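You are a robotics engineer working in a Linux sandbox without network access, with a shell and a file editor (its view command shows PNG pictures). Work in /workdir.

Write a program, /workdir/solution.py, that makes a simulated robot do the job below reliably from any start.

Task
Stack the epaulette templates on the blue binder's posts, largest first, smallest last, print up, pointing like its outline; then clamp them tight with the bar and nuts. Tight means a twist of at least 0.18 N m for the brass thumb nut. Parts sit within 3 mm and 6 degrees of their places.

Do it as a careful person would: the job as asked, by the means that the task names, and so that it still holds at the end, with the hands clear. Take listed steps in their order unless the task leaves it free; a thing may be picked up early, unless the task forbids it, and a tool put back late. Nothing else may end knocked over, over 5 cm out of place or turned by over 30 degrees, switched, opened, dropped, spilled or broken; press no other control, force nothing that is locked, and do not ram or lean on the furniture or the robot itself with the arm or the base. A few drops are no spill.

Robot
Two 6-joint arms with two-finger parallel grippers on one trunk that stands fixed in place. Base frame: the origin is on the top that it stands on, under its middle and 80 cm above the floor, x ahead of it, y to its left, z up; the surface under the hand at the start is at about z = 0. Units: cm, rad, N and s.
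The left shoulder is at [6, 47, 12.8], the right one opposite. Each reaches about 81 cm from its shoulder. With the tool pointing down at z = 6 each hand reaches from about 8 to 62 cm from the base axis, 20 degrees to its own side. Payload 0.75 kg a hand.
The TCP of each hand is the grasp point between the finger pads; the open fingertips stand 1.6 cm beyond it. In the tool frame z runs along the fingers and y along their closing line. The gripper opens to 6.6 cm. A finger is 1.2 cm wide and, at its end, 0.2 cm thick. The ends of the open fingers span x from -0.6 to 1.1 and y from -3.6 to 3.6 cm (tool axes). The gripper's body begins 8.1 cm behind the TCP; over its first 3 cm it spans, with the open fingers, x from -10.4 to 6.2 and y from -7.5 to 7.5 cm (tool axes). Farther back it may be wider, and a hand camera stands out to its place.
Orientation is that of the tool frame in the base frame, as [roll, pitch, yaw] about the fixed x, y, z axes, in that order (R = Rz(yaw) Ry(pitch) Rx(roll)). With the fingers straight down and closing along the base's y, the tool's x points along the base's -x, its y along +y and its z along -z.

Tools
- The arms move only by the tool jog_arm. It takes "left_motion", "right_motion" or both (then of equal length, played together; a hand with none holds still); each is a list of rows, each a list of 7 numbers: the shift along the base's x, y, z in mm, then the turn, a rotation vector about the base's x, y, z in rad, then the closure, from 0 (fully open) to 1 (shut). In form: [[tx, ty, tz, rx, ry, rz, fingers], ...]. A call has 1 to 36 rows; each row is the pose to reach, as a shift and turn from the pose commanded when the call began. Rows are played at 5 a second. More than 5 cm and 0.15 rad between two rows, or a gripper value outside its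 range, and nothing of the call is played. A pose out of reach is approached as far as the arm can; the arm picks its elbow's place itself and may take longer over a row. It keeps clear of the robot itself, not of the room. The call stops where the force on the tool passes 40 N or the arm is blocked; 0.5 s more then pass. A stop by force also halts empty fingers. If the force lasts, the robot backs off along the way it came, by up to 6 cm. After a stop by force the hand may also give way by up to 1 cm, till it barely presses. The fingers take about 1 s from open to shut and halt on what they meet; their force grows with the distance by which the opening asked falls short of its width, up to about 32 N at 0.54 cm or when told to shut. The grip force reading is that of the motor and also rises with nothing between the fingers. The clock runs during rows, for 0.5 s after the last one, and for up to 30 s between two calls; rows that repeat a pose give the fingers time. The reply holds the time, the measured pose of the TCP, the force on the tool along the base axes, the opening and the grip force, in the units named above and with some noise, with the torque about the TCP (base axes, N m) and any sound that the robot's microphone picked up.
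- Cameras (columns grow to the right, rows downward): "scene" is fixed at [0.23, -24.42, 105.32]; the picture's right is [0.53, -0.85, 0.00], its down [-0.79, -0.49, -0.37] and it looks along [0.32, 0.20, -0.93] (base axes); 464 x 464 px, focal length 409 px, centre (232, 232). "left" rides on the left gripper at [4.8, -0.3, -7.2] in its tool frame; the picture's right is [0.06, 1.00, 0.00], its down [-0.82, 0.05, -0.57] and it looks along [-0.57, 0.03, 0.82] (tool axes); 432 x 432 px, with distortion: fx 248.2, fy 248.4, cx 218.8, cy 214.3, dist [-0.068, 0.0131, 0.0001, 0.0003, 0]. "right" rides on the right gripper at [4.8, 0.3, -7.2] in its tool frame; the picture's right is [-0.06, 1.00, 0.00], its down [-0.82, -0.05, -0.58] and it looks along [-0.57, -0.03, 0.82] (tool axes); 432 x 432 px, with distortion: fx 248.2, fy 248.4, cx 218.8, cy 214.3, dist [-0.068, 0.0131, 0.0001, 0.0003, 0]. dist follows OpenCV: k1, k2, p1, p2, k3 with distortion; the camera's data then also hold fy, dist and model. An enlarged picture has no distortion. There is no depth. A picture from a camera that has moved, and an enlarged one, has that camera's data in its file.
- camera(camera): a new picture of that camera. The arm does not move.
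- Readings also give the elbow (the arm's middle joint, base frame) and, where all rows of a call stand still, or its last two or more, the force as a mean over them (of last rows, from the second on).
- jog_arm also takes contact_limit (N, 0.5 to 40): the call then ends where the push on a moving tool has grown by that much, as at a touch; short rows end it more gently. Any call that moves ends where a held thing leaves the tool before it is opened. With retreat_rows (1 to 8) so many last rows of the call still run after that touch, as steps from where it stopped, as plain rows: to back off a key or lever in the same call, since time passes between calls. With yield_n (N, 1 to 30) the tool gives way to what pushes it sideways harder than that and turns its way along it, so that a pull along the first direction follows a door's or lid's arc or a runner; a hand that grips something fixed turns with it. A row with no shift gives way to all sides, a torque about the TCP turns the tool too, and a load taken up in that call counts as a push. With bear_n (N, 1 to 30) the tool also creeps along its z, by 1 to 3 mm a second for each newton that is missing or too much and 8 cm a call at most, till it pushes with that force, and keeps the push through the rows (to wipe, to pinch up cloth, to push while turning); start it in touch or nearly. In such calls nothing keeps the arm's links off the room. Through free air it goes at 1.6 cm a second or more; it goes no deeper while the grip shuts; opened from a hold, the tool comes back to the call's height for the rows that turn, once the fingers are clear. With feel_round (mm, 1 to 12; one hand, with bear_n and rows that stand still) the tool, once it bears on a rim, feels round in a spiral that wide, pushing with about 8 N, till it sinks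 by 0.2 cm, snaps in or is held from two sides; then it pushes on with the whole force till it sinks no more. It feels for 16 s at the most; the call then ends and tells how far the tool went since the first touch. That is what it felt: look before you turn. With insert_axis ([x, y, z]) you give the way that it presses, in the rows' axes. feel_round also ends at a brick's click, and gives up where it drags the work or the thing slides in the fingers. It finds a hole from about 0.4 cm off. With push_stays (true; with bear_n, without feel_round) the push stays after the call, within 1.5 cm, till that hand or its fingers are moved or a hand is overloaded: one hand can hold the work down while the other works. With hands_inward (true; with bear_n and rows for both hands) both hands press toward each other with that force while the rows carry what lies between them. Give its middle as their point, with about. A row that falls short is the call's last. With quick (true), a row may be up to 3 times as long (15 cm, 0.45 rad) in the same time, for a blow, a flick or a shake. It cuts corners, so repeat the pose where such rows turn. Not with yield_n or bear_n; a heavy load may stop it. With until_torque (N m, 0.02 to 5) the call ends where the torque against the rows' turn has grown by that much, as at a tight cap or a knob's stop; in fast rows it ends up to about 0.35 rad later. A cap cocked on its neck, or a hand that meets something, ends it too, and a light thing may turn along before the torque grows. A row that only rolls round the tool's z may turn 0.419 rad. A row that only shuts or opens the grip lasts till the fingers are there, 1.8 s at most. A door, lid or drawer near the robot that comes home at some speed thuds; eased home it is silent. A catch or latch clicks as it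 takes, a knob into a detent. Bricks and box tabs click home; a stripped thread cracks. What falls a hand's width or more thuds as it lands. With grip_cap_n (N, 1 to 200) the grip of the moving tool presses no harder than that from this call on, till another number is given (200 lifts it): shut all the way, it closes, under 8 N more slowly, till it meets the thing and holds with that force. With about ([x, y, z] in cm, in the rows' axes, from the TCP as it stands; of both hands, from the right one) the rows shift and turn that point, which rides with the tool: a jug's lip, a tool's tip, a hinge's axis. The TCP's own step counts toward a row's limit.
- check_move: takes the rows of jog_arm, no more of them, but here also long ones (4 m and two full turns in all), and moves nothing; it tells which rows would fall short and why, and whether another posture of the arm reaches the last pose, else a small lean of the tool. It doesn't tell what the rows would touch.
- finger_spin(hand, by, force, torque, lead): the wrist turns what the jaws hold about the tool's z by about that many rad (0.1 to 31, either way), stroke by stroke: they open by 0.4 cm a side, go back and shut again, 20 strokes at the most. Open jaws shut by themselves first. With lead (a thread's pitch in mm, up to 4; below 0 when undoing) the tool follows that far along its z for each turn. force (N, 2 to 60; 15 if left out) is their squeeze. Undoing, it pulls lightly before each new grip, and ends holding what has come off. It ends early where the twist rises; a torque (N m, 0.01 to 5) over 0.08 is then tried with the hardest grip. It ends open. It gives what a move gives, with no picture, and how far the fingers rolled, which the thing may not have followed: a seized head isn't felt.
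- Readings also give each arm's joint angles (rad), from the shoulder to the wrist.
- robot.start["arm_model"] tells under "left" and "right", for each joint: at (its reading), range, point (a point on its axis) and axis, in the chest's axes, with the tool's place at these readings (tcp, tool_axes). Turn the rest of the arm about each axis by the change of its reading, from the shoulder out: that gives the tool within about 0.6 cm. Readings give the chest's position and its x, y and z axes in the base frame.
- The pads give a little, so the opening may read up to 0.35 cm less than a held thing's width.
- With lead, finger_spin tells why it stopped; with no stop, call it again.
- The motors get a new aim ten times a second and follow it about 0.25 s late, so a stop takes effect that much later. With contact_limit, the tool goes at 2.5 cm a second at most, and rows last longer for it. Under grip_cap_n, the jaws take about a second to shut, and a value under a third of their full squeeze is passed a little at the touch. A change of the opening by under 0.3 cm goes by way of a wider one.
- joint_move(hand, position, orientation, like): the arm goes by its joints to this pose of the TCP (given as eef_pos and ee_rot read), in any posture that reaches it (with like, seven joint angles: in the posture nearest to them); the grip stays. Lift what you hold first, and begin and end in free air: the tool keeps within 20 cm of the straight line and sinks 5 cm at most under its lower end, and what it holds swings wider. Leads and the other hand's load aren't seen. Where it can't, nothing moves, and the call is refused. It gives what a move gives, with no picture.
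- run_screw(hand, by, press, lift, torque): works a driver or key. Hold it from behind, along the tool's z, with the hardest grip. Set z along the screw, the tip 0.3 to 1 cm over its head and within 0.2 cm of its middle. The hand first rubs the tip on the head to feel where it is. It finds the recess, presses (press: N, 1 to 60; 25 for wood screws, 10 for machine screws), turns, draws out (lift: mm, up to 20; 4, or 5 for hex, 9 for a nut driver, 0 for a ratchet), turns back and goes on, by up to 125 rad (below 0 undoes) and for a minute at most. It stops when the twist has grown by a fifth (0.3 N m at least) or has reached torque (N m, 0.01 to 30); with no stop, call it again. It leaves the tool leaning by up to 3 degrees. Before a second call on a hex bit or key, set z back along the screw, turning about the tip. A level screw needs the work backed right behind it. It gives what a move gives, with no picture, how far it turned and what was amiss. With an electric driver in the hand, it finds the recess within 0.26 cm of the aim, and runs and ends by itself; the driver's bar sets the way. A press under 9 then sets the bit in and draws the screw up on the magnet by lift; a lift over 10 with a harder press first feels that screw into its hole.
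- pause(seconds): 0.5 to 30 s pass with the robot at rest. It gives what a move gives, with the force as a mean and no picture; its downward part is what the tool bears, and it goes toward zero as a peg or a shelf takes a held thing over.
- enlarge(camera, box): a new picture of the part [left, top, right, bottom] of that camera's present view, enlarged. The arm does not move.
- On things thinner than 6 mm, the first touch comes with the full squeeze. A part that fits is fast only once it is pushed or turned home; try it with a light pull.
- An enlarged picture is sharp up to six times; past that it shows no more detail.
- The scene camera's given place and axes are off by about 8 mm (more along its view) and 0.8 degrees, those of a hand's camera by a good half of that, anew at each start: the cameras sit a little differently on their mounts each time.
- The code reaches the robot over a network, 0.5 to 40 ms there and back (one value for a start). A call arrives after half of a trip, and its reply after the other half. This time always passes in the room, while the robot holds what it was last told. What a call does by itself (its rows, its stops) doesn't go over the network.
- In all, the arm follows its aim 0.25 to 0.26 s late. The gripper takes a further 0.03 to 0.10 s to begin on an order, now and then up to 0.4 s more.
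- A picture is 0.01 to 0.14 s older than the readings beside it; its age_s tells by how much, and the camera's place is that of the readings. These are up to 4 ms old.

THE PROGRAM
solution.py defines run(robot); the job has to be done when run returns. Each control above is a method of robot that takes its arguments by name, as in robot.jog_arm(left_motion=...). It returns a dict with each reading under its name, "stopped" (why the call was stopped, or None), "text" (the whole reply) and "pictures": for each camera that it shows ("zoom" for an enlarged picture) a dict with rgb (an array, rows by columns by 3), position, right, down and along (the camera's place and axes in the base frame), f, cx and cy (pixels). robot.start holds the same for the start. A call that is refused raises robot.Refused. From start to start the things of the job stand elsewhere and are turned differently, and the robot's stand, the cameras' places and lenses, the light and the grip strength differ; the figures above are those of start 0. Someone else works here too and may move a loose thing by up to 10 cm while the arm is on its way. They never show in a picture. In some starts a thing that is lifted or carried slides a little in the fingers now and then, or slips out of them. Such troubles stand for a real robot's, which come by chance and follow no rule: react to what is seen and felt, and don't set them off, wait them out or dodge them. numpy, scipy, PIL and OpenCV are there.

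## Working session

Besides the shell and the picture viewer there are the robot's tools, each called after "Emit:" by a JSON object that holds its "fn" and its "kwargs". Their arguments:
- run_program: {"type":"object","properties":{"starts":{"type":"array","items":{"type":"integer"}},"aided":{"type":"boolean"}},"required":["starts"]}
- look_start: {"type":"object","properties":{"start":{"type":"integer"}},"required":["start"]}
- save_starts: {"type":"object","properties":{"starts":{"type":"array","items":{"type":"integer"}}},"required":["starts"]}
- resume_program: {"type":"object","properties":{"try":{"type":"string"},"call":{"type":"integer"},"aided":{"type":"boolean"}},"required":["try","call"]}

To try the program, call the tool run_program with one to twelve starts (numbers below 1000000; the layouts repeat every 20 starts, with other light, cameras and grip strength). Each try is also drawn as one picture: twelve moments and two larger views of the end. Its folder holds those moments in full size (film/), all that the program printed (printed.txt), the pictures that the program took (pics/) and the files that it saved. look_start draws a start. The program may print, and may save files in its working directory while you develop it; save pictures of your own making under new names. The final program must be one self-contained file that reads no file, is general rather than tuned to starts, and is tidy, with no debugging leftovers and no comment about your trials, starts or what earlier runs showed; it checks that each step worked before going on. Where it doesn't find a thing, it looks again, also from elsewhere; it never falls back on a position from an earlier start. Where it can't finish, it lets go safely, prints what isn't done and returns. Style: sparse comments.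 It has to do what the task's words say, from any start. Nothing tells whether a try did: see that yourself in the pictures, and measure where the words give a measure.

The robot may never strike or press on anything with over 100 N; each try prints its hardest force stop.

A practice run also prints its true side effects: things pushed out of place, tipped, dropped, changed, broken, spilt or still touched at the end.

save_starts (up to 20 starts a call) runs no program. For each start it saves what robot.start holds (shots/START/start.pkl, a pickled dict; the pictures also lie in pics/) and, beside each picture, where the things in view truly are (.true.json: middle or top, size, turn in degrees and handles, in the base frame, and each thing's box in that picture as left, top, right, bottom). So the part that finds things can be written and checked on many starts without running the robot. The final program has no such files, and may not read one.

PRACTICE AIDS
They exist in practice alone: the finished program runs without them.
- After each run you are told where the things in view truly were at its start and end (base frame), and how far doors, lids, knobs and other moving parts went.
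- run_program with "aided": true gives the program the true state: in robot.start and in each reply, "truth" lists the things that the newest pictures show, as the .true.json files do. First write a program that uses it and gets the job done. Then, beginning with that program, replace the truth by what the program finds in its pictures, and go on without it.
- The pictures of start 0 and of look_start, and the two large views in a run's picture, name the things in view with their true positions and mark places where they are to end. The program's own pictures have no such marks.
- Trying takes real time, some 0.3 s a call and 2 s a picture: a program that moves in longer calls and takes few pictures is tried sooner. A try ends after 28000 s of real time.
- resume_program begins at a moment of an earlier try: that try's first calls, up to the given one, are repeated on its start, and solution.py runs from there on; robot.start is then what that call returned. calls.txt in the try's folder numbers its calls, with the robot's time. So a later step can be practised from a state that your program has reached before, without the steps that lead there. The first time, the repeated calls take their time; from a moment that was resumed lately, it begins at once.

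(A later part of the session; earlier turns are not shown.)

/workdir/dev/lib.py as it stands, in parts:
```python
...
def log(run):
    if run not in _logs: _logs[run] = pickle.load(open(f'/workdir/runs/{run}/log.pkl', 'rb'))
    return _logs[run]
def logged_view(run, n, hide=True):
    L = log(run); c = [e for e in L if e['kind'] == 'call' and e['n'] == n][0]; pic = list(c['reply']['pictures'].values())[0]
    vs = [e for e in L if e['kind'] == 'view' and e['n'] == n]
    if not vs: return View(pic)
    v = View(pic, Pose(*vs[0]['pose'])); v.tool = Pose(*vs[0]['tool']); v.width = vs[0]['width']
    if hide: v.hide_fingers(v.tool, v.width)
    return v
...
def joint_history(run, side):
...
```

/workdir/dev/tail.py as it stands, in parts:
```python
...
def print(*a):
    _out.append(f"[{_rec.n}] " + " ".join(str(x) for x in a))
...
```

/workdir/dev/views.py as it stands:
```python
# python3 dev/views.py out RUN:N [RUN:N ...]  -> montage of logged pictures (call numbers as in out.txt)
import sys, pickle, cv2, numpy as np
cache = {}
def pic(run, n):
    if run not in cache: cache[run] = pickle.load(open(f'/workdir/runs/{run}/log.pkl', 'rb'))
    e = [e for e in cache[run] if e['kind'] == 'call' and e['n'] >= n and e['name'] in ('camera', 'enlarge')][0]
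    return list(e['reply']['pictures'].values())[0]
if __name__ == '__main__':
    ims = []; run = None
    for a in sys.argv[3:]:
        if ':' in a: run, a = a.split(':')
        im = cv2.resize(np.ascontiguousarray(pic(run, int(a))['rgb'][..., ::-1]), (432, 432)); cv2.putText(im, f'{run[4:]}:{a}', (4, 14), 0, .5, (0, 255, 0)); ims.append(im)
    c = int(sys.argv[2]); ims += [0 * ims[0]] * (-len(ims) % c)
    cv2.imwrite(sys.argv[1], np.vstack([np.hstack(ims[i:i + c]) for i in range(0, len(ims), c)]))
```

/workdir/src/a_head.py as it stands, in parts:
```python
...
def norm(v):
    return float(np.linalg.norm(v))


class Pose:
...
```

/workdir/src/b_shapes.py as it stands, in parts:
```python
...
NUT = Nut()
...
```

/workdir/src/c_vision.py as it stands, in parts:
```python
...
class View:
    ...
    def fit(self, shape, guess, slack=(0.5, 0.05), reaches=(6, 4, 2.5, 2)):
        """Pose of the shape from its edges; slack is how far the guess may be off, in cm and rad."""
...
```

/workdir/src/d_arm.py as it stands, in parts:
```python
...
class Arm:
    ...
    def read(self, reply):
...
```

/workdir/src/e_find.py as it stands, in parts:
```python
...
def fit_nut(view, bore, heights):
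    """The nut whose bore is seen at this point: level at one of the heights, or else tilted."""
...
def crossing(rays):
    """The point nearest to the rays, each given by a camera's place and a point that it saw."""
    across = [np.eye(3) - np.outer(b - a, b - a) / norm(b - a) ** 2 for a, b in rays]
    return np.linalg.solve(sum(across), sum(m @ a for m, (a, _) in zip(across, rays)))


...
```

View /workdir/runs/012_start1/film.png

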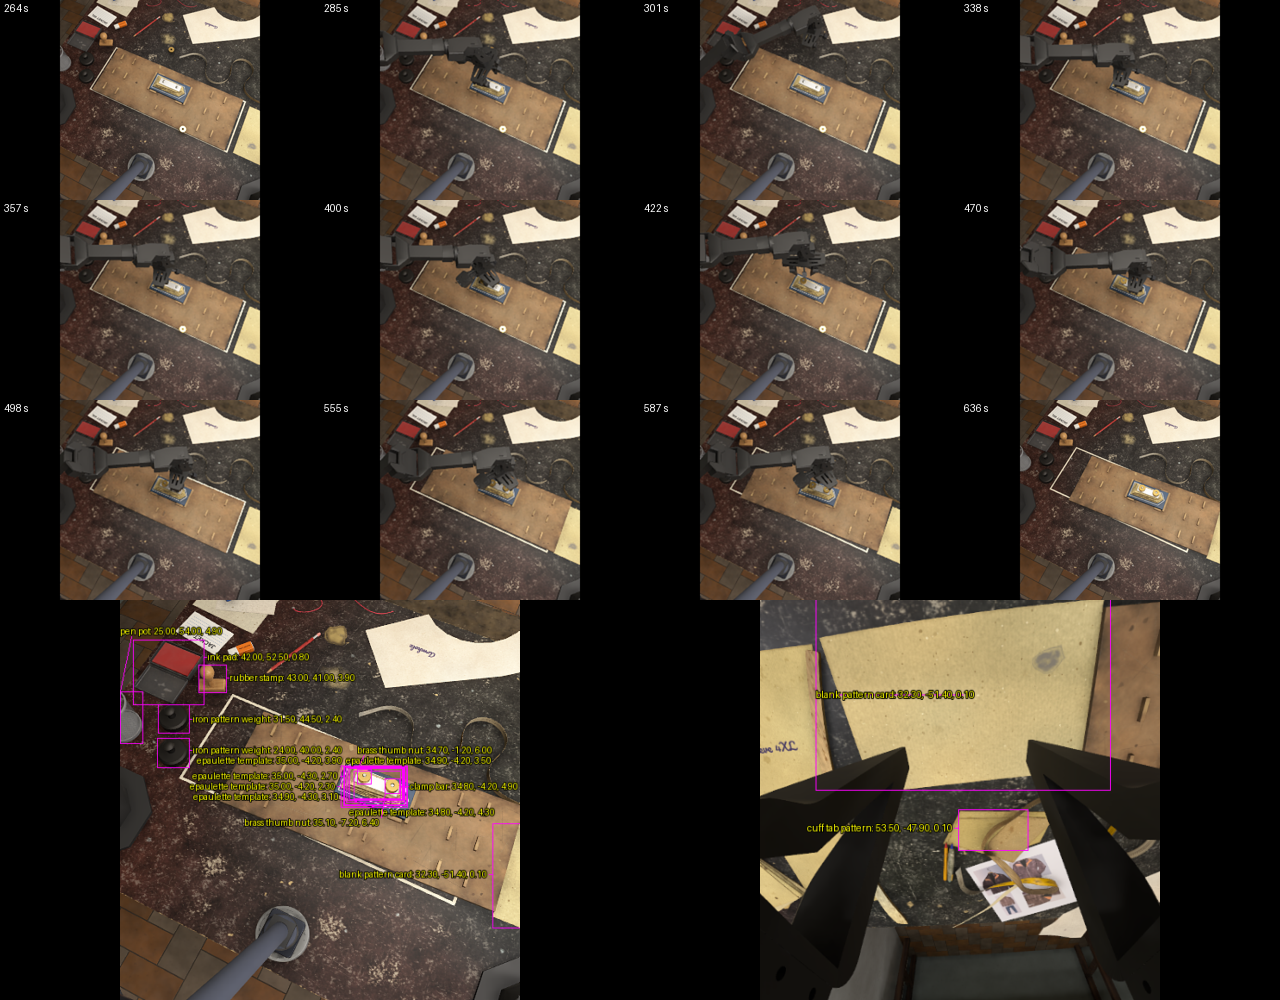

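```bash
cd /workdir && cat dev/lib.py | head -60; cat > /tmp/a.py <<'E'
import pickle, numpy as np
L=pickle.load(open('runs/012_start1/log.pkl','rb'))
for e in L:
    if e['kind']=='call' and (e['n'] in (1,88,142) ):
        print(e['n'], e['name'], {k:(v if 'motion' not in k else len(v)) for k,v in e['args'].items()}); print(e['reply']['text'][:1500]); print()
for e in L:
    if e['kind']=='call' and 99<=e['n']<=124 and e['name']=='jog_arm':
        t=e['reply']['text'].split('\n')
        print(e['n'], len(e['args']['left_motion']), e['reply']['stopped'], t[0][:200])
E
python3 /tmp/a.py
```

```text
import glob, pickle, json, sys, time
for _f in sorted(glob.glob('/workdir/src/*.py')):
    exec(compile(open(_f).read(), _f, 'exec'))
np.set_printoptions(precision=2, suppress=True, linewidth=170)
def truth(s):
    return json.load(open(f'/workdir/shots/{s}/pics/000_scene.true.json'))['things']
_logs = {}
def log(run):
    if run not in _logs: _logs[run] = pickle.load(open(f'/workdir/runs/{run}/log.pkl', 'rb'))
    return _logs[run]
def logged_view(run, n, hide=True):
    L = log(run); c = [e for e in L if e['kind'] == 'call' and e['n'] == n][0]; pic = list(c['reply']['pictures'].values())[0]
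    vs = [e for e in L if e['kind'] == 'view' and e['n'] == n]
    if not vs: return View(pic)
    v = View(pic, Pose(*vs[0]['pose'])); v.tool = Pose(*vs[0]['tool']); v.width = vs[0]['width']
    if hide: v.hide_fingers(v.tool, v.width)
    return v
def face(view, pose, hx=7.5, hy=3.2, s=60):
    x, y = np.meshgrid(np.arange(-hx, hx, 1 / s), np.arange(hy, -hy, -1 / s))
    uv = view.project(pose(np.dstack([x, y, 0 * x]))).astype(np.float32)
    return cv2.remap(view.rgb, uv[..., 0], uv[..., 1], cv2.INTER_CUBIC).clip(0, 255).astype(np.uint8)[..., ::-1].copy()
def joint_history(run, side):
    class R: start = [e for e in log(run) if e['kind'] == 'start'][0]['reply']
    a = Arm(R, side); cmd = a.chain(a.q)[0]; qc = a.q.copy(); out = []
    for e in log(run):
        if e['kind'] == 'call' and side + '_motion' in e['args']:
            rows = np.array(e['args'][side + '_motion']); q0 = a.q.copy(); qc0 = qc.copy(); Q = []
            for r in rows:
                qc = a.solve(cmd.nudged(np.r_[r[:3] / 10, r[3:6]]), qc, a.chain); Q.append(qc)
            cmd = cmd.nudged(np.r_[r[:3] / 10, r[3:6]]); a.read(e['reply'])
            out.append(dict(n=e['n'], q0=q0, q=a.q.copy(), c0=qc0, c=qc.copy(), C=np.array(Q), J=a.chain(a.q)[1], f=a.force))
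            if e['reply']['stopped']: cmd = a.chain(a.q)[0]; qc = a.q.copy()
    return out
def scatter(x, y, title='', size=(260, 240), c=None):
    im = np.full((size[1], size[0], 3), 255, np.uint8); x = np.asarray(x, float); y = np.asarray(y, float)
    x0, x1, y0, y1 = x.min(), x.max() + 1e-9, y.min(), y.max() + 1e-9
    X = lambda v: int(8 + (v - x0) / (x1 - x0) * (size[0] - 16)); Y = lambda v: int(size[1] - 14 - (v - y0) / (y1 - y0) * (size[1] - 34))
    cv2.line(im, (X(0), 0), (X(0), size[1]), (200, 200, 200)); cv2.line(im, (0, Y(0)), (size[0], Y(0)), (200, 200, 200))
    for i, (a, b) in enumerate(zip(x, y)):
        t = 0 if c is None else (c[i] - min(c)) / (max(c) - min(c) + 1e-9); cv2.circle(im, (X(a), Y(b)), 2, (int(255 * (1 - t)), 0, int(255 * t)), -1)
    cv2.putText(im, f'{title} y {y0:.1f}..{y1:.1f}', (2, 12), 0, .42, (0, 0, 0)); cv2.putText(im, f'x {x0:.1f}..{x1:.1f}', (2, size[1] - 2), 0, .4, (0, 0, 0)); cv2.rectangle(im, (0, 0), size, (0, 0, 0)); return im
1 joint_move {'hand': 'left', 'position': [30.15, 51.79, 25.84], 'orientation': [-3.128, -0.049, 3.107], 'like': [-0.197, -0.335, 0.0, 1.817, 0.002, 1.712, -0.232]}
t: 269.1
left_eef_pos: [30.16, 51.78, 25.71]
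left_ee_rot: [-3.128, -0.052, 3.107]
left_force: [0.3, -0.4, 0.1]
left_torque: [-0.03, -0.02, 0.0]
left_width: 4.09
left_finger_force: 0.0
left_joint angles: [-0.197, -0.333, 0.0, 1.819, 0.002, 1.71, -0.232]
left_elbow: [1.87, 46.19, 43.09]
right_eef_pos: [29.81, -52.46, 24.96]
right_ee_rot: [-3.099, -0.058, -3.126]
right_force: [-1.1, 1.4, -1.3]
right_torque: [-0.03, -0.04, -0.02]
right_width: 5.15
right_finger_force: 0.1
right_joint angles: [-0.183, -0.346, 0.0, 1.855, -0.052, 1.681, -0.206]
right_elbow: [1.53, -46.19, 43.01]
chest position: [0.01, -0.01, 12.8]
chest axes: [[1.0, 0.0, 0.0], [0.0, 1.0, 0.0], [0.0, 0.0, 1.0]]

88 jog_arm {'left_motion': 14, 'until_torque': 0.12}
t: 408.8
left_eef_pos: [34.7, 7.36, 7.23]
left_ee_rot: [-3.136, 0.021, -2.182]
left_force: [-1.3, 2.5, -0.6]
left_torque: [-0.02, -0.02, -0.03]
left_width: 2.71
left_finger_force: 11.1
left_joint angles: [0.953, 0.525, 0.0, 1.335, -0.021, 1.281, 1.918]
left_elbow: [17.7, 30.49, 35.82]
right_eef_pos: [29.71, -52.46, 24.56]
right_ee_rot: [-3.103, -0.073, -3.126]
right_force: [-0.2, 0.0, 1.0]
right_torque: [0.02, 0.01, 0.0]
right_width: 5.15
right_finger_force: 0.0
right_joint angles: [-0.183, -0.339, 0.0, 1.864, -0.052, 1.682, -0.206]
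right_elbow: [1.7, -46.2, 43.08]
left joints allow a turn about the tool's z of: [4.887, -1.047]
chest position: [0.01, -0.01, 12.8]
chest axes: [[1.0, 0.0, 0.0], [0.0, 1.0, 0.0], [0.0, 0.0, 1.0]]
stopped in row 4 (left hand): the torque grew by the amount asked; the commanded pose is now the measured one

142 jog_arm {'left_motion': 17}
t: 481.8
left_eef_pos: [37.03, 2.9, 6.73]
left_ee_rot: [-3.117, 0.037, -1.44]
left_force: [3.2, 7.8, -3.1]
left_mean force: [3.8, 5.96, -1.11]
left_torque: [-0.06, -0.1, -0.15]
left_width: 3.96
left_finger_force: 0.0
left_joint angles: [0.972, 0.74, 0.0, 0.972, -0.038, 1.45, 2.677]
left_elbow: [19.88, 26.59, 30.91]
right_eef_pos: [29.71, -52.46, 24.56]
right_ee_rot: [-3.103, -0.073, -3.126]
right_force: [-0.2, -0.3, 0.5]
right_mean force: [-0.08, -0.16, -0.07]
right_torque: [0.0, -0.04, -0.01]
right_width: 5.15
right_finger_force: 0.0
right_joint angles: [-0.183, -0.339, 0.0, 1.864, -0.052, 1.682, -0.206]
right_elbow: [1.7, -46.2, 43.08]
left joints allow a turn about the tool's z of: [5.76, -0.349]
chest position: [0.01, -0.01, 12.8]
chest axes: [[1.0, 0.0, 0.0], [0.0, 1.0, 0.0], [0.0, 0.0, 1.0]]

99 2 None t: 419.4
100 2 None t: 420.7
101 5 None t: 422.3
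103 11 None t: 425.1
105 6 None t: 427.4
107 3 None t: 428.6
108 4 None t: 429.9
109 2 None t: 431.2
110 3 None t: 432.4
111 2 None t: 433.6
112 6 None t: 435.5
113 5 None t: 437.1
115 4 None t: 438.5
116 4 None t: 439.8
117 4 None t: 441.2
118 4 None t: 442.5
119 4 None t: 443.9
120 4 None t: 445.2
121 4 None t: 446.5
123 2 None t: 447.5
124 14 None t: 450.9
```

```bash
cd /workdir && cat > /tmp/a.py <<'E'
exec(open('dev/lib.py').read())
H=joint_history('012_start1','left')
for h in H:
    if 30<=h['n']<=145 and not (52<h['n']<84): print(h['n'], ((h['c']-h['q'])*1000).round(0), h['q'].round(3).tolist(), h['f'])
E
python3 /tmp/a.py
```

```text
30 [  1. -13.  -5.   0.   6.   6.] [0.961, 0.521, 1.289, -0.016, 1.326, 2.56] [ 1.6 -1.9  0.8]
31 [  0. -14.   7.  -3.  -7.  10.] [0.962, 0.522, 1.289, -0.019, 1.327, 2.576] [ 0.7 -0.8  0.1]
32 [  0. -13.   5.  -5.  -2.   7.] [0.962, 0.522, 1.311, -0.02, 1.298, 2.583] [ 1.4 -2.4  6.1]
34 [ -1. -13.   4.  -2.  -2.   1.] [0.963, 0.522, 1.311, -0.022, 1.297, 2.59] [ 1.6 -2.2  4.9]
35 [  1. -14.   1.  -1.   2. -19.] [0.961, 0.522, 1.315, -0.024, 1.293, -2.68] [ 1.7 -2.2  2.2]
36 [  1. -13.  -1.  -1.  -1.  -3.] [0.961, 0.521, 1.316, -0.024, 1.296, -2.697] [-0.5 -0.1  0.5]
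38 [  1. -13.  -8.  -1.  -2.   8.] [0.961, 0.521, 1.323, -0.024, 1.297, 2.69] [-0.6  0.7  0. ]
40 [ -4.  -8. -13.  -2.   1.  -2.] [0.959, 0.524, 1.322, -0.013, 1.294, 2.689] [-1.5  2.4 -0.2]
41 [ -4. -31. -14.  -1.  -0.  -5.] [0.958, 0.523, 1.318, -0.02, 1.298, 2.688] [ 0.3  0.5 -1.6]
42 [ -5. -31. -11.  -0.  -4.  -6.] [0.96, 0.522, 1.314, -0.021, 1.302, 2.689] [-1.3  0.4 -0.7]
43 [ -7. -31. -12.  -1.  -5. -11.] [0.962, 0.523, 1.316, -0.021, 1.302, -2.694] [-2.5  0.7 -0.3]
44 [ -6. -32.  -9.  -1.  -5.  -8.] [0.961, 0.523, 1.313, -0.022, 1.303, -2.698] [-0.4 -0.7 -0.5]
46 [ -5. -31.  -8.   1.  -4.   5.] [0.959, 0.522, 1.311, -0.022, 1.301, 2.687] [ 0.9 -0.5 -0.6]
48 [-5. -7. -9. -1.  7. -4.] [0.959, 0.524, 1.33, -0.014, 1.28, 2.684] [-0.2  0.8  0.6]
49 [ -4. -11. -13.  -3.   0.   5.] [0.958, 0.528, 1.32, -0.019, 1.299, 2.685] [-2.   3.5 -1.1]
50 [ -4. -14.  -8.  -1.  -5.  -1.] [0.958, 0.531, 1.315, -0.02, 1.305, 2.69] [-1.4  0.9  2.7]
51 [ -5. -15.  -8.  -4.   1.  -8.] [0.959, 0.532, 1.315, -0.018, 1.298, -2.693] [-2.4  0.6 -0.7]
52 [ -6. -16.  -8.   0.  -2.  -7.] [0.959, 0.533, 1.315, -0.022, 1.301, -2.694] [-1.7  0.9  0. ]
84 [  2. -14. -11.  -0.   5.   9.] [0.96, 0.532, 1.329, -0.013, 1.274, 2.686] [ 0.3 -0.2  0.5]
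86 [ -3. -36.  -2.  -4.  -1.  -1.] [0.96, 0.532, 1.33, -0.016, 1.282, 2.69] [ 0.5 -2.5 -0.7]
87 [ -3. -30.  -8.  -2.   7.   0.] [0.959, 0.525, 1.337, -0.017, 1.273, 2.689] [ 2.7 -3.8  0. ]
88 [    3.   -30.    -6.     2.    -2. -4617.] [0.953, 0.526, 1.334, -0.022, 1.283, 1.918] [-1.3  2.5 -0.6]
89 [ -1.   0.  -0.   2.   0. -14.] [0.954, 0.526, 1.335, -0.024, 1.283, 1.931] [-0.6  1.8  0.2]
90 [ -0.   0.  -0.   0.   1. -31.] [0.953, 0.526, 1.335, -0.022, 1.282, 1.889] [0.2 1.3 0.4]
91 [  1.   1.  -1.  -2.   3. -29.] [0.952, 0.525, 1.335, -0.02, 1.28, 1.827] [-0.7  0.7 -0.4]
92 [  3.  -0.   1.  -5.   2. -32.] [0.95, 0.526, 1.334, -0.016, 1.281, 1.77] [ 1.2  0.3 -0.1]
93 [  5.   0.  -1. -11.   5. -23.] [0.948, 0.526, 1.335, -0.011, 1.278, 1.701] [ 0.2 -1.  -1.1]
94 [  4.   1.  -3. -10.   8. -33.] [0.949, 0.525, 1.337, -0.012, 1.275, 1.651] [ 1.1 -1.2  1.4]
95 [  6.   0.  -1. -12.   8. -32.] [0.947, 0.526, 1.336, -0.01, 1.275, 1.59] [ 2.5 -3.1 -0.2]
96 [  8.   1.  -2. -11.   9. -25.] [0.945, 0.525, 1.336, -0.01, 1.274, 1.523] [ 2.3 -2.9  0.8]
97 [  8.  -1.   1. -12.   8. -25.] [0.944, 0.526, 1.334, -0.01, 1.275, 1.463] [ 0.9 -1.   0.2]
98 [  9.  -1.   1. -12.  10. -23.] [0.944, 0.527, 1.333, -0.009, 1.274, 1.401] [ 2.2 -1.5  0.2]
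99 [  9.  -1.   0. -15.  13. -18.] [0.944, 0.527, 1.334, -0.007, 1.27, 1.335] [ 2.1 -1.8  0.3]
100 [  7.  -1.   2. -16.  -4. -12.] [0.946, 0.527, 1.332, -0.006, 1.288, 1.33] [-0.8  0.   0.1]
101 [  4. -25.   4. -15.  -1.  -7.] [0.946, 0.475, 1.212, 0.005, 1.436, 1.341] [ 0.4  0.1 -0.8]
103 [ -5.  -4.   6.  19.   2. -24.] [1.247, 0.673, 0.987, 0.203, 1.284, 2.175] [-1.2  2.9 -1.3]
105 [ -1.   6. -14.   9.  17. -15.] [1.324, 0.882, 0.759, -0.013, 1.495, 2.276] [-0.5  5.1  0.1]
107 [ 3.  2.  2.  5.  4. -8.] [1.325, 0.907, 0.768, -0.013, 1.469, 2.28] [0.2 0.4 0.5]
108 [  0.  -2.   8.  10.   2. -10.] [1.33, 0.911, 0.78, -0.018, 1.446, 2.286] [ 1.4 -0.1 -0.1]
109 [  0.  -2.   9.  11.   1. -19.] [1.33, 0.911, 0.779, -0.019, 1.447, 2.295] [ 0.7 -0.3  3.7]
110 [  0. -31.  -4.  10.   6. -18.] [1.33, 0.907, 0.707, -0.018, 1.535, 2.296] [-0.2 -0.1 -1.7]
111 [  0. -12.  18.  11.  -1. -18.] [1.33, 0.946, 0.434, -0.019, 1.761, 2.295] [-0.6  3.  -1.6]
112 [-11. -33.  23.  20.  -8. -20.] [1.031, 0.715, 0.883, -0.026, 1.548, 2.589] [ 2.9 -4.1  0.6]
113 [-14. -31.  19.  22.  -7. -28.] [1.028, 0.714, 0.911, -0.018, 1.513, 2.577] [ 2.4 -4.  -0.7]
115 [-13.  -3.  14.  15.  -4. -26.] [1.026, 0.725, 0.917, -0.023, 1.501, 2.574] [0.  0.8 0.7]
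116 [-12.  -6.  16.  15.  -6. -13.] [1.026, 0.728, 0.915, -0.023, 1.503, 2.582] [-2.4  1.8  0.2]
117 [-12.  -6.  15.  17.  -4. -21.] [1.026, 0.728, 0.916, -0.014, 1.496, 2.589] [ 0.3 -1.  -0.7]
118 [-12.  -6.  13.  15.   1. -27.] [1.025, 0.728, 0.917, -0.018, 1.496, 2.582] [ 1.   0.2 -0.4]
119 [-12.  -6.  11.  16.  -7. -27.] [1.026, 0.734, 0.919, -0.019, 1.503, 2.582] [-1.7  3.1 -0.6]
120 [-13.  -8.  12.  14. -11. -27.] [1.026, 0.742, 0.918, -0.017, 1.497, 2.582] [-2.   1.7  1.2]
121 [-13.  -7.  10.  16. -13. -32.] [1.027, 0.741, 0.92, -0.019, 1.495, 2.577] [-2.1  2.4  2. ]
123 [-13.  -8.  11.  16. -13. -32.] [1.027, 0.742, 0.919, -0.019, 1.495, 2.577] [-2.1  2.   1. ]
124 [-15. -44.  67.  27. -60. -43.] [1.029, 0.777, 0.864, -0.031, 1.541, -2.689] [-0.1 -1.5  4.7]
125 [-16. -43.  59.  34. -48. -35.] [1.029, 0.777, 0.871, -0.038, 1.53, -2.696] [ 1.8 -2.4  0.2]
127 [ -6. -19.  13.  19.  -4. -22.] [1.019, 0.753, 0.918, -0.022, 1.486, 2.686] [ 0.5 -0.6 -0.6]
129 [ -4. -31.  20.  20. -13. -19.] [1.021, 0.722, 0.964, -0.018, 1.451, 2.689] [ 2.1 -3.1  0. ]
130 [ -6. -29.   8.  22.  -7. -22.] [1.025, 0.721, 0.965, -0.019, 1.446, 2.693] [ 0.5 -1.  -0.8]
131 [ -6. -28.   7.  21.  -6. -22.] [1.026, 0.72, 0.965, -0.018, 1.445, 2.694] [ 1.4 -2.7  0.2]
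132 [ -6. -51.  62.  30. -52. -48.] [1.026, 0.742, 0.911, -0.028, 1.49, -2.674] [ 1.9 -3.2  1.7]
133 [ -8. -49.  61.  29. -53. -35.] [1.027, 0.741, 0.912, -0.026, 1.491, -2.687] [ 1.4 -1.4  0. ]
135 [ -5. -25.  21.  19. -17. -22.] [1.025, 0.717, 0.951, -0.016, 1.455, 2.688] [-0.6  1.4 -0.3]
137 [-12.  -3.  19.  19.  -8. -25.] [1.025, 0.726, 0.96, -0.018, 1.446, 2.69] [ 0.8 -0.1  1.3]
138 [-12.  -5.  12.  17.  -3. -26.] [1.025, 0.727, 0.967, -0.017, 1.441, 2.691] [-1.2 -0.1  0.9]
139 [-15. -35.  62.  27. -52. -49.] [1.028, 0.758, 0.918, -0.027, 1.49, -2.677] [ 0.8 -1.   5. ]
140 [-15. -33.  48.  31. -42. -37.] [1.028, 0.755, 0.931, -0.031, 1.48, -2.689] [ 1.5 -2.4  0.5]
142 [ 41. -18.   7.  39. -12. -14.] [0.972, 0.74, 0.972, -0.039, 1.45, 2.677] [ 3.2  7.8 -3.1]
144 [-14. -12.  17.  26. -11. -20.] [1.026, 0.761, 0.862, -0.02, 1.517, 2.721] [0.3 0.1 0.1]
145 [-17. -34.  26.  24. -12. -30.] [1.02, 0.755, 0.874, -0.016, 1.509, 2.72] [ 2.7 -3.7 -0.6]
```

```bash
cd /workdir
python3 dev/views.py /tmp/v.png 4 012_start1:13 15 25 33 37 39 85 128 2>&1 | tail -3; python3 - <<'E'
import pickle
L=pickle.load(open('/workdir/runs/012_start1/log.pkl','rb'))
print([e['n'] for e in L if e['kind']=='view'][:40])
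E
```

```text
[4, 6, 8, 10, 13, 15, 25, 33, 37, 39, 45, 47, 53, 55, 61, 63, 69, 71, 76, 78, 83, 85, 102, 104, 106, 114, 122, 126, 128, 134, 136, 141, 143, 149, 151, 157, 159, 165, 167, 173]
```

View /tmp/v.png

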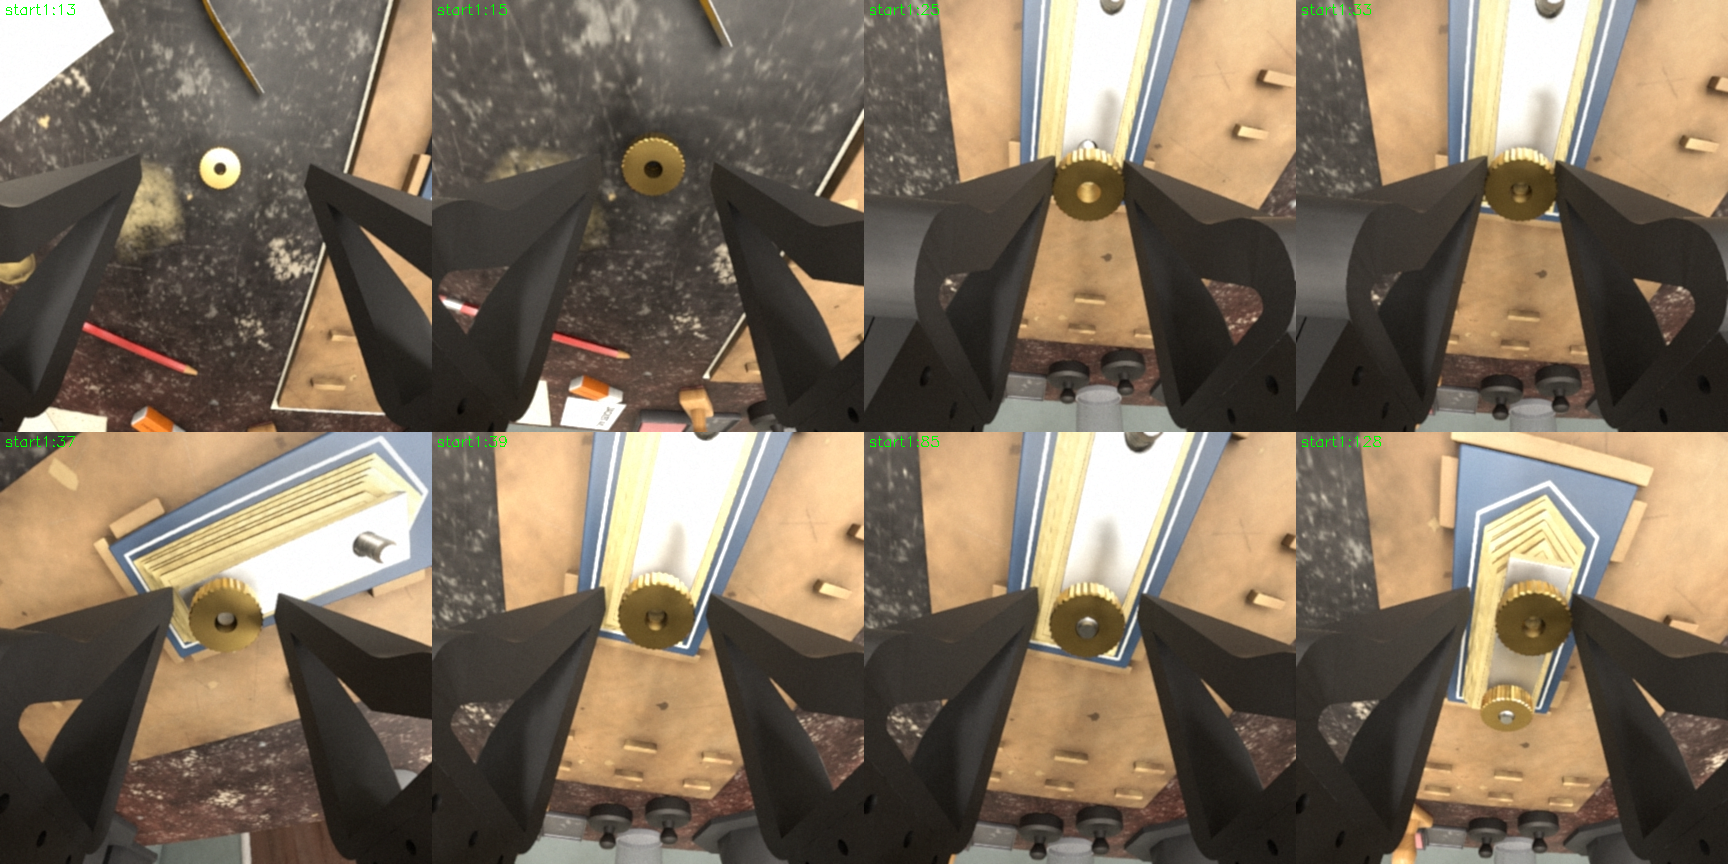

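```bash
cd /workdir && cat > /tmp/a.py <<'E'
exec(open('dev/lib.py').read())
run='012_start1'
def free(v,p):
    f=fit_nut(v,np.array(p),[p[2]])
    s=f.pose.p-v.pose.p; px=248/norm(s)
    g=v.fit(NUT,Pose(f.pose.p),(1,1,1,0.003,0.003,0.01),np.maximum(px*np.array([0.2,0.15,0.14]),2))
    h=v.fit(NUT,Pose(f.pose.p),(1,1,1,0.3,0.3,0.01),np.maximum(px*np.array([0.2,0.15,0.14]),2))
    return f,g,h
post=np.array([34.2,6.85,7.1])
for a,b,p in [(13,15,(52.3,11.2,1.3)),(104,106,(19.75,-8.4,2.2))]+[(a,b,post+(0,0,dz)) for a,b,dz in [(37,39,.1),(45,47,0),(53,55,-.1),(61,63,-.2),(69,71,-.3),(76,78,-.45),(83,85,-.6)]]+[(126,128,(34.2,.75,7.3)),(134,136,(34.2,.7,7.2))]:
    va,vb=logged_view(run,a),logged_view(run,b)
    A,B=free(va,p),free(vb,p)
    print(a,b,'cross',crossing([(va.pose.p,A[0].pose.p),(vb.pose.p,B[0].pose.p)]),'free',A[1].pose.p,B[1].pose.p,np.round([A[1].support,B[1].support],2),'tilt',np.round([A[2].pose.p[2],np.degrees(A[2].pose.tilt),B[2].pose.p[2],np.degrees(B[2].pose.tilt)],2), np.sqrt(B[1].covariance[2,2]).round(3))
E
python3 /tmp/a.py
```

```text
13 15 cross [52.3  11.27  1.02] free [52.33 11.19  1.56] [52.33 11.04  1.54] [1.   0.95] tilt [1.54 3.75 1.59 1.22] 0.032
104 106 cross [19.76 -8.38  2.16] free [19.75 -8.39  2.3 ] [19.78 -8.35  2.11] [0.94 0.81] tilt [2.43 6.83 2.18 3.31] 0.053
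37 39 cross [34.2   6.81  7.26] free [34.24  6.79  7.29] [34.18  6.92  7.03] [0.86 0.73] tilt [7.34 2.08 7.33 4.32] 0.035
45 47 cross [34.22  6.86  7.02] free [34.29  6.83  7.13] [34.23  6.81  7.15] [0.89 0.75] tilt [7.21 3.56 7.25 6.17] 0.036
53 55 cross [34.27  6.84  7.06] free [34.25  6.85  7.  ] [34.25  6.9   6.94] [0.84 0.84] tilt [7.1  3.73 7.01 3.18] 0.034
61 63 cross [34.21  6.87  6.91] free [34.24  6.85  6.92] [34.21  6.96  6.7 ] [0.72 0.8 ] tilt [7.02 4.36 7.02 5.86] 0.034
69 71 cross [34.2   6.88  6.77] free [34.27  6.84  6.83] [34.21  6.82  6.92] [0.62 0.59] tilt [6.84 0.44 6.97 5.31] 0.04
76 78 cross [34.18  6.89  6.6 ] free [34.24  6.87  6.74] [34.21  6.82  6.74] [0.84 0.72] tilt [6.69 1.6  6.74 0.23] 0.031
83 85 cross [34.16  6.88  6.48] free [34.24  6.83  6.64] [34.19  6.8   6.57] [0.73 0.77] tilt [6.65 0.91 6.52 3.11] 0.031
126 128 cross [34.21  0.73  7.31] free [34.21  0.72  7.31] [34.12  0.93  7.  ] [0.81 0.84] tilt [7.36 4.66 7.17 2.73] 0.031
134 136 cross [34.17  0.71  7.12] free [34.21  0.69  7.21] [34.16  0.84  6.94] [0.83 0.91] tilt [7.35 5.64 7.05 2.84] 0.035
```

```bash
cd /workdir && ls runs; grep -h -E "held|^\[[0-9]+\] (template|clamp)" runs/009_start1/out.txt | cut -c1-150 | head -24; cat dev/mock.py | head -120
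```

```text
002_start1
003_start0
004_start0
005_start3
005_start8
006_start1
006_start12
006_start14
006_start4
006_start6
007_start1
007_start14
008_start1
008_start14
008_start3
008_start6
009_start1
009_start14
009_start3
010_start1
011_start1
012_start1
[19] template 3XL 26.8 6.7
[30]   held 0.97 0.79 [ 0.9 -0.2  0.2  0.1  0.3 -0.1] sd [0.03 0.06 0.07 0.09 0.25 0.04]
[37]   held 0.84 0.79 [ 0.  0.  0.  0.  0. -0.] sd [0.04 0.08 0.08 0.1  0.26 0.04]
[43] template 2XL 64.5 6.7
[65]   held 0.84 0.77 [-0.9  0.7 -0.5  0.2 -0.1  0.4] sd [0.07 0.07 0.08 0.11 0.54 0.05]
[72]   held 0.75 0.77 [-0.1 -0.2 -0.   0.2 -0.3 -0. ] sd [0.08 0.11 0.08 0.11 0.6  0.04]
[78] template XL 68.8 113.9
[91]   held 0.87 0.78 [-0.4  0.3  0.1  0.1 -0.5 -0. ] sd [0.06 0.07 0.08 0.11 0.56 0.04]
[98]   held 0.77 0.78 [ 0.   0.  -0.  -0.   0.2 -0. ] sd [0.08 0.19 0.11 0.15 0.7  0.04]
[103] template L 68.8 140.8
[116]   held 0.85 0.81 [-0.5 -0.3  0.4 -0.1 -0.3  0. ] sd [0.04 0.07 0.09 0.13 0.35 0.05]
[123]   held 0.82 0.82 [-0.1  0.3 -0.3  0.1 -0.1  0. ] sd [0.04 0.08 0.09 0.13 0.37 0.05]
[128] template M 171.3 146.0
[140]   held 0.59 0.82 [ 0.4  0.3  1.9 -2.   0.7  0.6] sd [0.05 0.11 0.15 0.19 0.43 0.06]
[147]   held 0.69 0.82 [-0.7 -0.   0.3 -0.3 -0.3 -0.4] sd [0.04 0.12 0.12 0.18 0.42 0.08]
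[152] template S 198.6 146.0
[166]   held 0.61 0.90 [-0.2 -0.6  0.   1.1 -0.5  0. ] sd [0.06 0.07 0.09 0.2  0.54 0.07]
[173]   held 0.63 0.90 [-0.   0.1 -0.1 -0.4  0.1  0. ] sd [0.06 0.07 0.09 0.18 0.59 0.07]
[178] clamp bar 202.9 228.5
[193]   held 0.55 0.86 [ 2.1  1.5  4.6 -6.9 -0.9 -0.5] sd [0.05 0.08 0.23 0.33 1.09 0.15]
[200]   held 0.81 0.86 [ 0.5 -1.2 -5.   8.2  0.3  0.6] sd [0.05 0.08 0.17 0.34 0.94 0.15]
# offline stand-in for smoke tests: python3 dev/mock.py START [slip=NAME:call] 
import sys, pickle, json, copy, time
exec(open('/workdir/dev/lib.py').read())
class Refused(Exception): pass
class Mock:
    Refused = Refused
    def __init__(s, n, events=None):
        s.start = pickle.load(open(f'/workdir/shots/{n}/start.pkl', 'rb'))
        s.arms = {k: Arm(s, k) for k in ('left', 'right')}
        s.cmd = {k: a.q.copy() for k, a in s.arms.items()}
        s.pics = copy.deepcopy(s.start['pictures']); s.scene = View(s.pics['scene']).pose
        b = {0:(0,0)}
        th = truth(n); bar = [t for t in th if t['name'] == 'clamp bar'][0]['centre']
        bx, by = bar[0] + 7.5, bar[1]; s.board = (bx, by); Y = -np.pi / 2
        s.binder = level(bx + 3, by, PLATE_Z, Y)
        s.parts = {TEMPLATES[k]: level(bx + dx, by + dy, 2.1, Y) for k, (dx, dy) in enumerate([(0, 21.8), (-8, -21.8), (8, -21.8), (-8, 21.8), (8, 21.8), (0, -21.8)])}
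        s.parts[BAR] = level(bx - 7.5, by, 2.5, Y)
        nuts = [t['centre'] for t in th if 'nut' in t['name']] + [[bx + 15, by + 5, .7], [bx - 3, by - 9, 1.6]]
        for i in (0, 1): s.parts[f'nut{i}'] = level(nuts[i][0], nuts[i][1], nuts[i][2] + .7)
        s.held = {}; s.t = 0; s.n = 0; s.events = events or {}; s.stack = []; s.carried = 0; s.twist = {}; s.aim = {}
    def reply(s, stopped=None, text=''):
        r = dict(t=s.t, stopped=stopped, text=text, pictures={})
        for k, a in s.arms.items():
            T = a.chain(a.q)[0]; q = np.zeros(7); q[JOINTS] = a.q
            r.update({k + '_eef_pos': T.p, k + '_ee_rot': Rotation.from_matrix(T.R).as_euler('xyz'), k + '_joint angles': q, k + '_width': a.width,
                      k + '_force': np.zeros(3), k + '_mean force': np.zeros(3), k + '_torque': np.array([0, 0, s.twist.get(s.held[k][0], 0) if k in s.held else 0]), k + '_finger_force': 32.0 * (k in s.held)})
        return r
    def size(s, o): return (2.76, 1.4) if isinstance(o, str) else (o.width, o.thickness)
    def drop(s, k):
        o, _ = s.held.pop(k); P = s.parts[o]; l = s.binder.inv()(P.p)
        if isinstance(o, str) and min(norm(l[:2] - (x, 0)) for x in (-3, 3)) < .2: s.parts[o] = level(*P.p[:2], min(P.p[2], POST_Z + .57))
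        elif not isinstance(o, str) and norm(l[:2]) < .2:
            s.stack.append(o); s.parts[o] = s.binder.raised(sum(x.thickness for x in s.stack))
        else: s.parts[o] = level(*P.p[:2], s.size(o)[1] + (.9 if abs(P.p[0] - s.board[0]) < 11.8 and abs(P.p[1] - s.board[1]) < 30.5 else 0), P.yaw)
        print('      mock: dropped', getattr(o, 'name', o), s.parts[o].p)
    def fingers(s, k, w):
        a = s.arms[k]; T = a.chain(a.q)[0]
        if k in s.held and w > s.size(s.held[k][0])[0]: s.drop(k)
        if k not in s.held:
            for o, P in s.parts.items():
                l = T.inv()(P.p)
                if abs(l[0] - .33) < (1 if isinstance(o, str) else 3) and abs(l[1]) < 1 and -.5 < l[2] < 1.8 and w < s.size(o)[0] <= a.width + .01:
                    s.held[k] = (o, T.inv() @ P); s.carried += 1
                    if o in s.stack: s.stack.remove(o)
        a.width = s.size(s.held[k][0])[0] if k in s.held else w
    def jog_arm(s, left_motion=None, right_motion=None, **o):
        s.n += 1
        for k, rows in (('left', left_motion), ('right', right_motion)):
            if rows is None: continue
            a = s.arms[k]; O = s.aim.get(k) or a.chain(s.cmd[k])[0]; last = np.zeros(6)
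            assert 1 <= len(rows) <= 36
            for r in rows:
                d = np.r_[np.array(r[:3]) / 10, r[3:6]]
                assert norm(d[:3] - last[:3]) <= 5 and norm(rotvec(turn(d[3:]) @ turn(last[3:]).T)) <= (.419 if norm(d[:3]) == 0 and norm(np.cross(d[3:], O.R[:, 2])) < 2e-2 else .15) and 0 <= r[6] <= 1, (d, last); last = d
                q = a.solve(O.nudged(d), s.cmd[k], a.chain); assert q is not None
                assert np.all(q > a.range[:, 0]) and np.all(q < a.range[:, 1]), q
                s.aim[k] = O.nudged(d); s.cmd[k] = q; before = a.q[5]; a.q = np.clip(a.q, q - PLAY, q + PLAY); s.t += .2
                if k in s.held and isinstance(s.held[k][0], str):
                    nut = s.held[k][0]; P = s.parts[nut]; l = s.binder.inv()(P.p)
                    if min(norm(l[:2] - (x, 0)) for x in (-3, 3)) < .2 and P.p[2] < 7.6 and abs(before - a.q[5]) > .01:
                        z = P.p[2] - (before - a.q[5]) * .125 / 6.283; s.twist[nut] = min(s.twist.get(nut, 0) * (z <= 6.7) + max(6.7 - z, 0) / .125 * 6.283 * 1.0, .8)
                        s.parts[nut] = level(*s.binder((np.sign(l[0]) * 3, 0, 0))[:2], max(z, 6.7)); s.held[k] = (nut, a.chain(a.q)[0].inv() @ s.parts[nut])
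                        if s.twist[nut] > o.get('until_torque', 9) + .0: s.cmd[k] = a.q.copy(); s.aim[k] = None; return s.reply('stopped: torque')
                if k in s.held: s.parts[s.held[k][0]] = a.chain(a.q)[0] @ s.held[k][1]
                s.fingers(k, 6.6 * (1 - r[6]))
                ev = s.events.get(s.carried)
                if ev and k in s.held and ev(s, k):
                    del s.events[s.carried]; a.width = 0; s.cmd[k] = a.q.copy(); s.aim[k] = None
                    return s.reply('stopped in row 1: the held thing left the tool; the commanded pose is now the measured one')
        s.t += .5
        return s.reply()
    def joint_move(s, **k): return s.reply()
    def pause(s, seconds): return s.reply()
    def finger_spin(s, hand, by, force=15, torque=None, lead=0):
        a = s.arms[hand]; s.fingers(hand, 0); text = 'rolled'
        if hand in s.held:
            o = s.held[hand][0]; P = s.parts[o]; dz = min(by / 2 / np.pi * lead / 10, P.p[2] - 6.7)
            s.cmd[hand] = a.solve(a.chain(s.cmd[hand])[0].raised(-dz), s.cmd[hand], a.chain); a.q = a.solve(a.chain(a.q)[0].raised(-dz), a.q, a.chain)
            s.held.pop(hand); s.parts[o] = P.raised(-dz); text = MOCK_SPIN(by, P.p[2] - dz < 6.701, torque)
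        a.width = 3.6
        return s.reply(text=text)
    def render(s, pic, pose, k=None):
        pic = dict(pic, position=pose.p, right=pose.R[:, 0], down=pose.R[:, 1], along=pose.R[:, 2]); v = View(pic, pose)
        n = pic['rgb'].shape[0]; im = np.full((2 * n, 2 * n, 3), (50, 35, 32), np.uint8)
        def uv(P, close=True):
            P = np.asarray(P, float); Q = np.roll(P, -1, 0); P = np.concatenate([np.linspace(a, b, 12 if len(P) < 10 else 1, endpoint=False) for a, b in zip(P, Q)])
            return np.round((v.project(P) * 2 + .5) * 16).astype(np.int32)
        def poly(P, c): cv2.fillPoly(im, [uv(P)], c, cv2.LINE_8, 4)
        z0 = lambda c, z=0: np.c_[c, np.full(len(c), z)]
        poly(level(*s.board, .9)(z0(rectangle(11.8, 30.5))), (140, 105, 70)); poly(s.binder(z0(PLATE.corners)), (70, 100, 160))
        cv2.polylines(im, [uv(s.binder(z0(OUTLINE.corners)))], True, (230, 230, 230), max(1, int(.22 * 2 * v.focal[0] / norm(pose.p - s.binder.p))), cv2.LINE_8, 4)
        for o, P in sorted(s.parts.items(), key=lambda x: x[1].p[2]):
            if isinstance(o, str):
                for z in np.linspace(-1, 0, 8): poly(P(circle_edges(0, NUT_RADIUS, 32, z)[0]), (120, 90, 35) if z < 0 else (215, 170, 70))
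                poly(P(circle_edges(0, NUT_BORE, 20)[0]), (35, 25, 15))
            else:
                poly(P(z0(o.corners)), (200, 205, 215) if o is BAR else (245, 220, 130))
                if o is not BAR and P.R[2, 2] > 0: poly(P(z0(rectangle(1.2, .5))), (50, 50, 60))
                for x in (-3, 3): poly(P(circle_edges(x, .45, 20)[0]), (50, 35, 25))
        if k:
            a = s.arms[k]
            for side in (-1, 1):
                c = finger_contour(a.width, side); poly(a.chain(a.q)[0](np.r_[[c[1] + 2.2 * (c[0] - c[1])], c[1:4], [c[3] + 3 * (c[4] - c[3])], [(0, 9 * side, -4)]]), (15, 15, 15))
        pic['rgb'] = np.clip(cv2.GaussianBlur(cv2.resize(im, (n, n), interpolation=cv2.INTER_AREA), (0, 0), .6) + np.random.normal(0, 2, (n, n, 3)), 0, 255).astype(np.uint8)
        s.last = pic['rgb']; return pic
    def camera(s, camera):
        if camera == 'scene': return dict(pictures={camera: s.render(s.pics['scene'], s.scene)})
        a = s.arms[camera]; return dict(pictures={camera: s.render(s.pics[camera], a.chain(a.q)[0] @ a.given_mount, camera)})
    def enlarge(s, camera, box):
        p = dict(s.pics[camera]); n = p['rgb'].shape[0]; g = n / max(box[2] - box[0], box[3] - box[1])
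        p.update(f=p['f'] * g, fy=None, dist=None, cx=(p['cx'] - box[0]) * g, cy=(p['cy'] - box[1]) * g)
        a = s.arms.get(camera)
        return dict(pictures={'zoom': s.render(p, a.chain(a.q)[0] @ a.given_mount if a else s.scene, camera if a else None)})
MOCK_SPIN = lambda by, tight, torque: 'tight' if tight else 'rolled'
def slip(height, d=(0, 0, 0)):
    def ev(m, k):
        o = m.held[k][0]
        if m.parts[o].p[2] > height:
            m.parts[o] = m.parts[o].nudged(np.array([d[0], d[1], 0, 0, 0, d[2]])); m.drop(k); return True
    return ev
```

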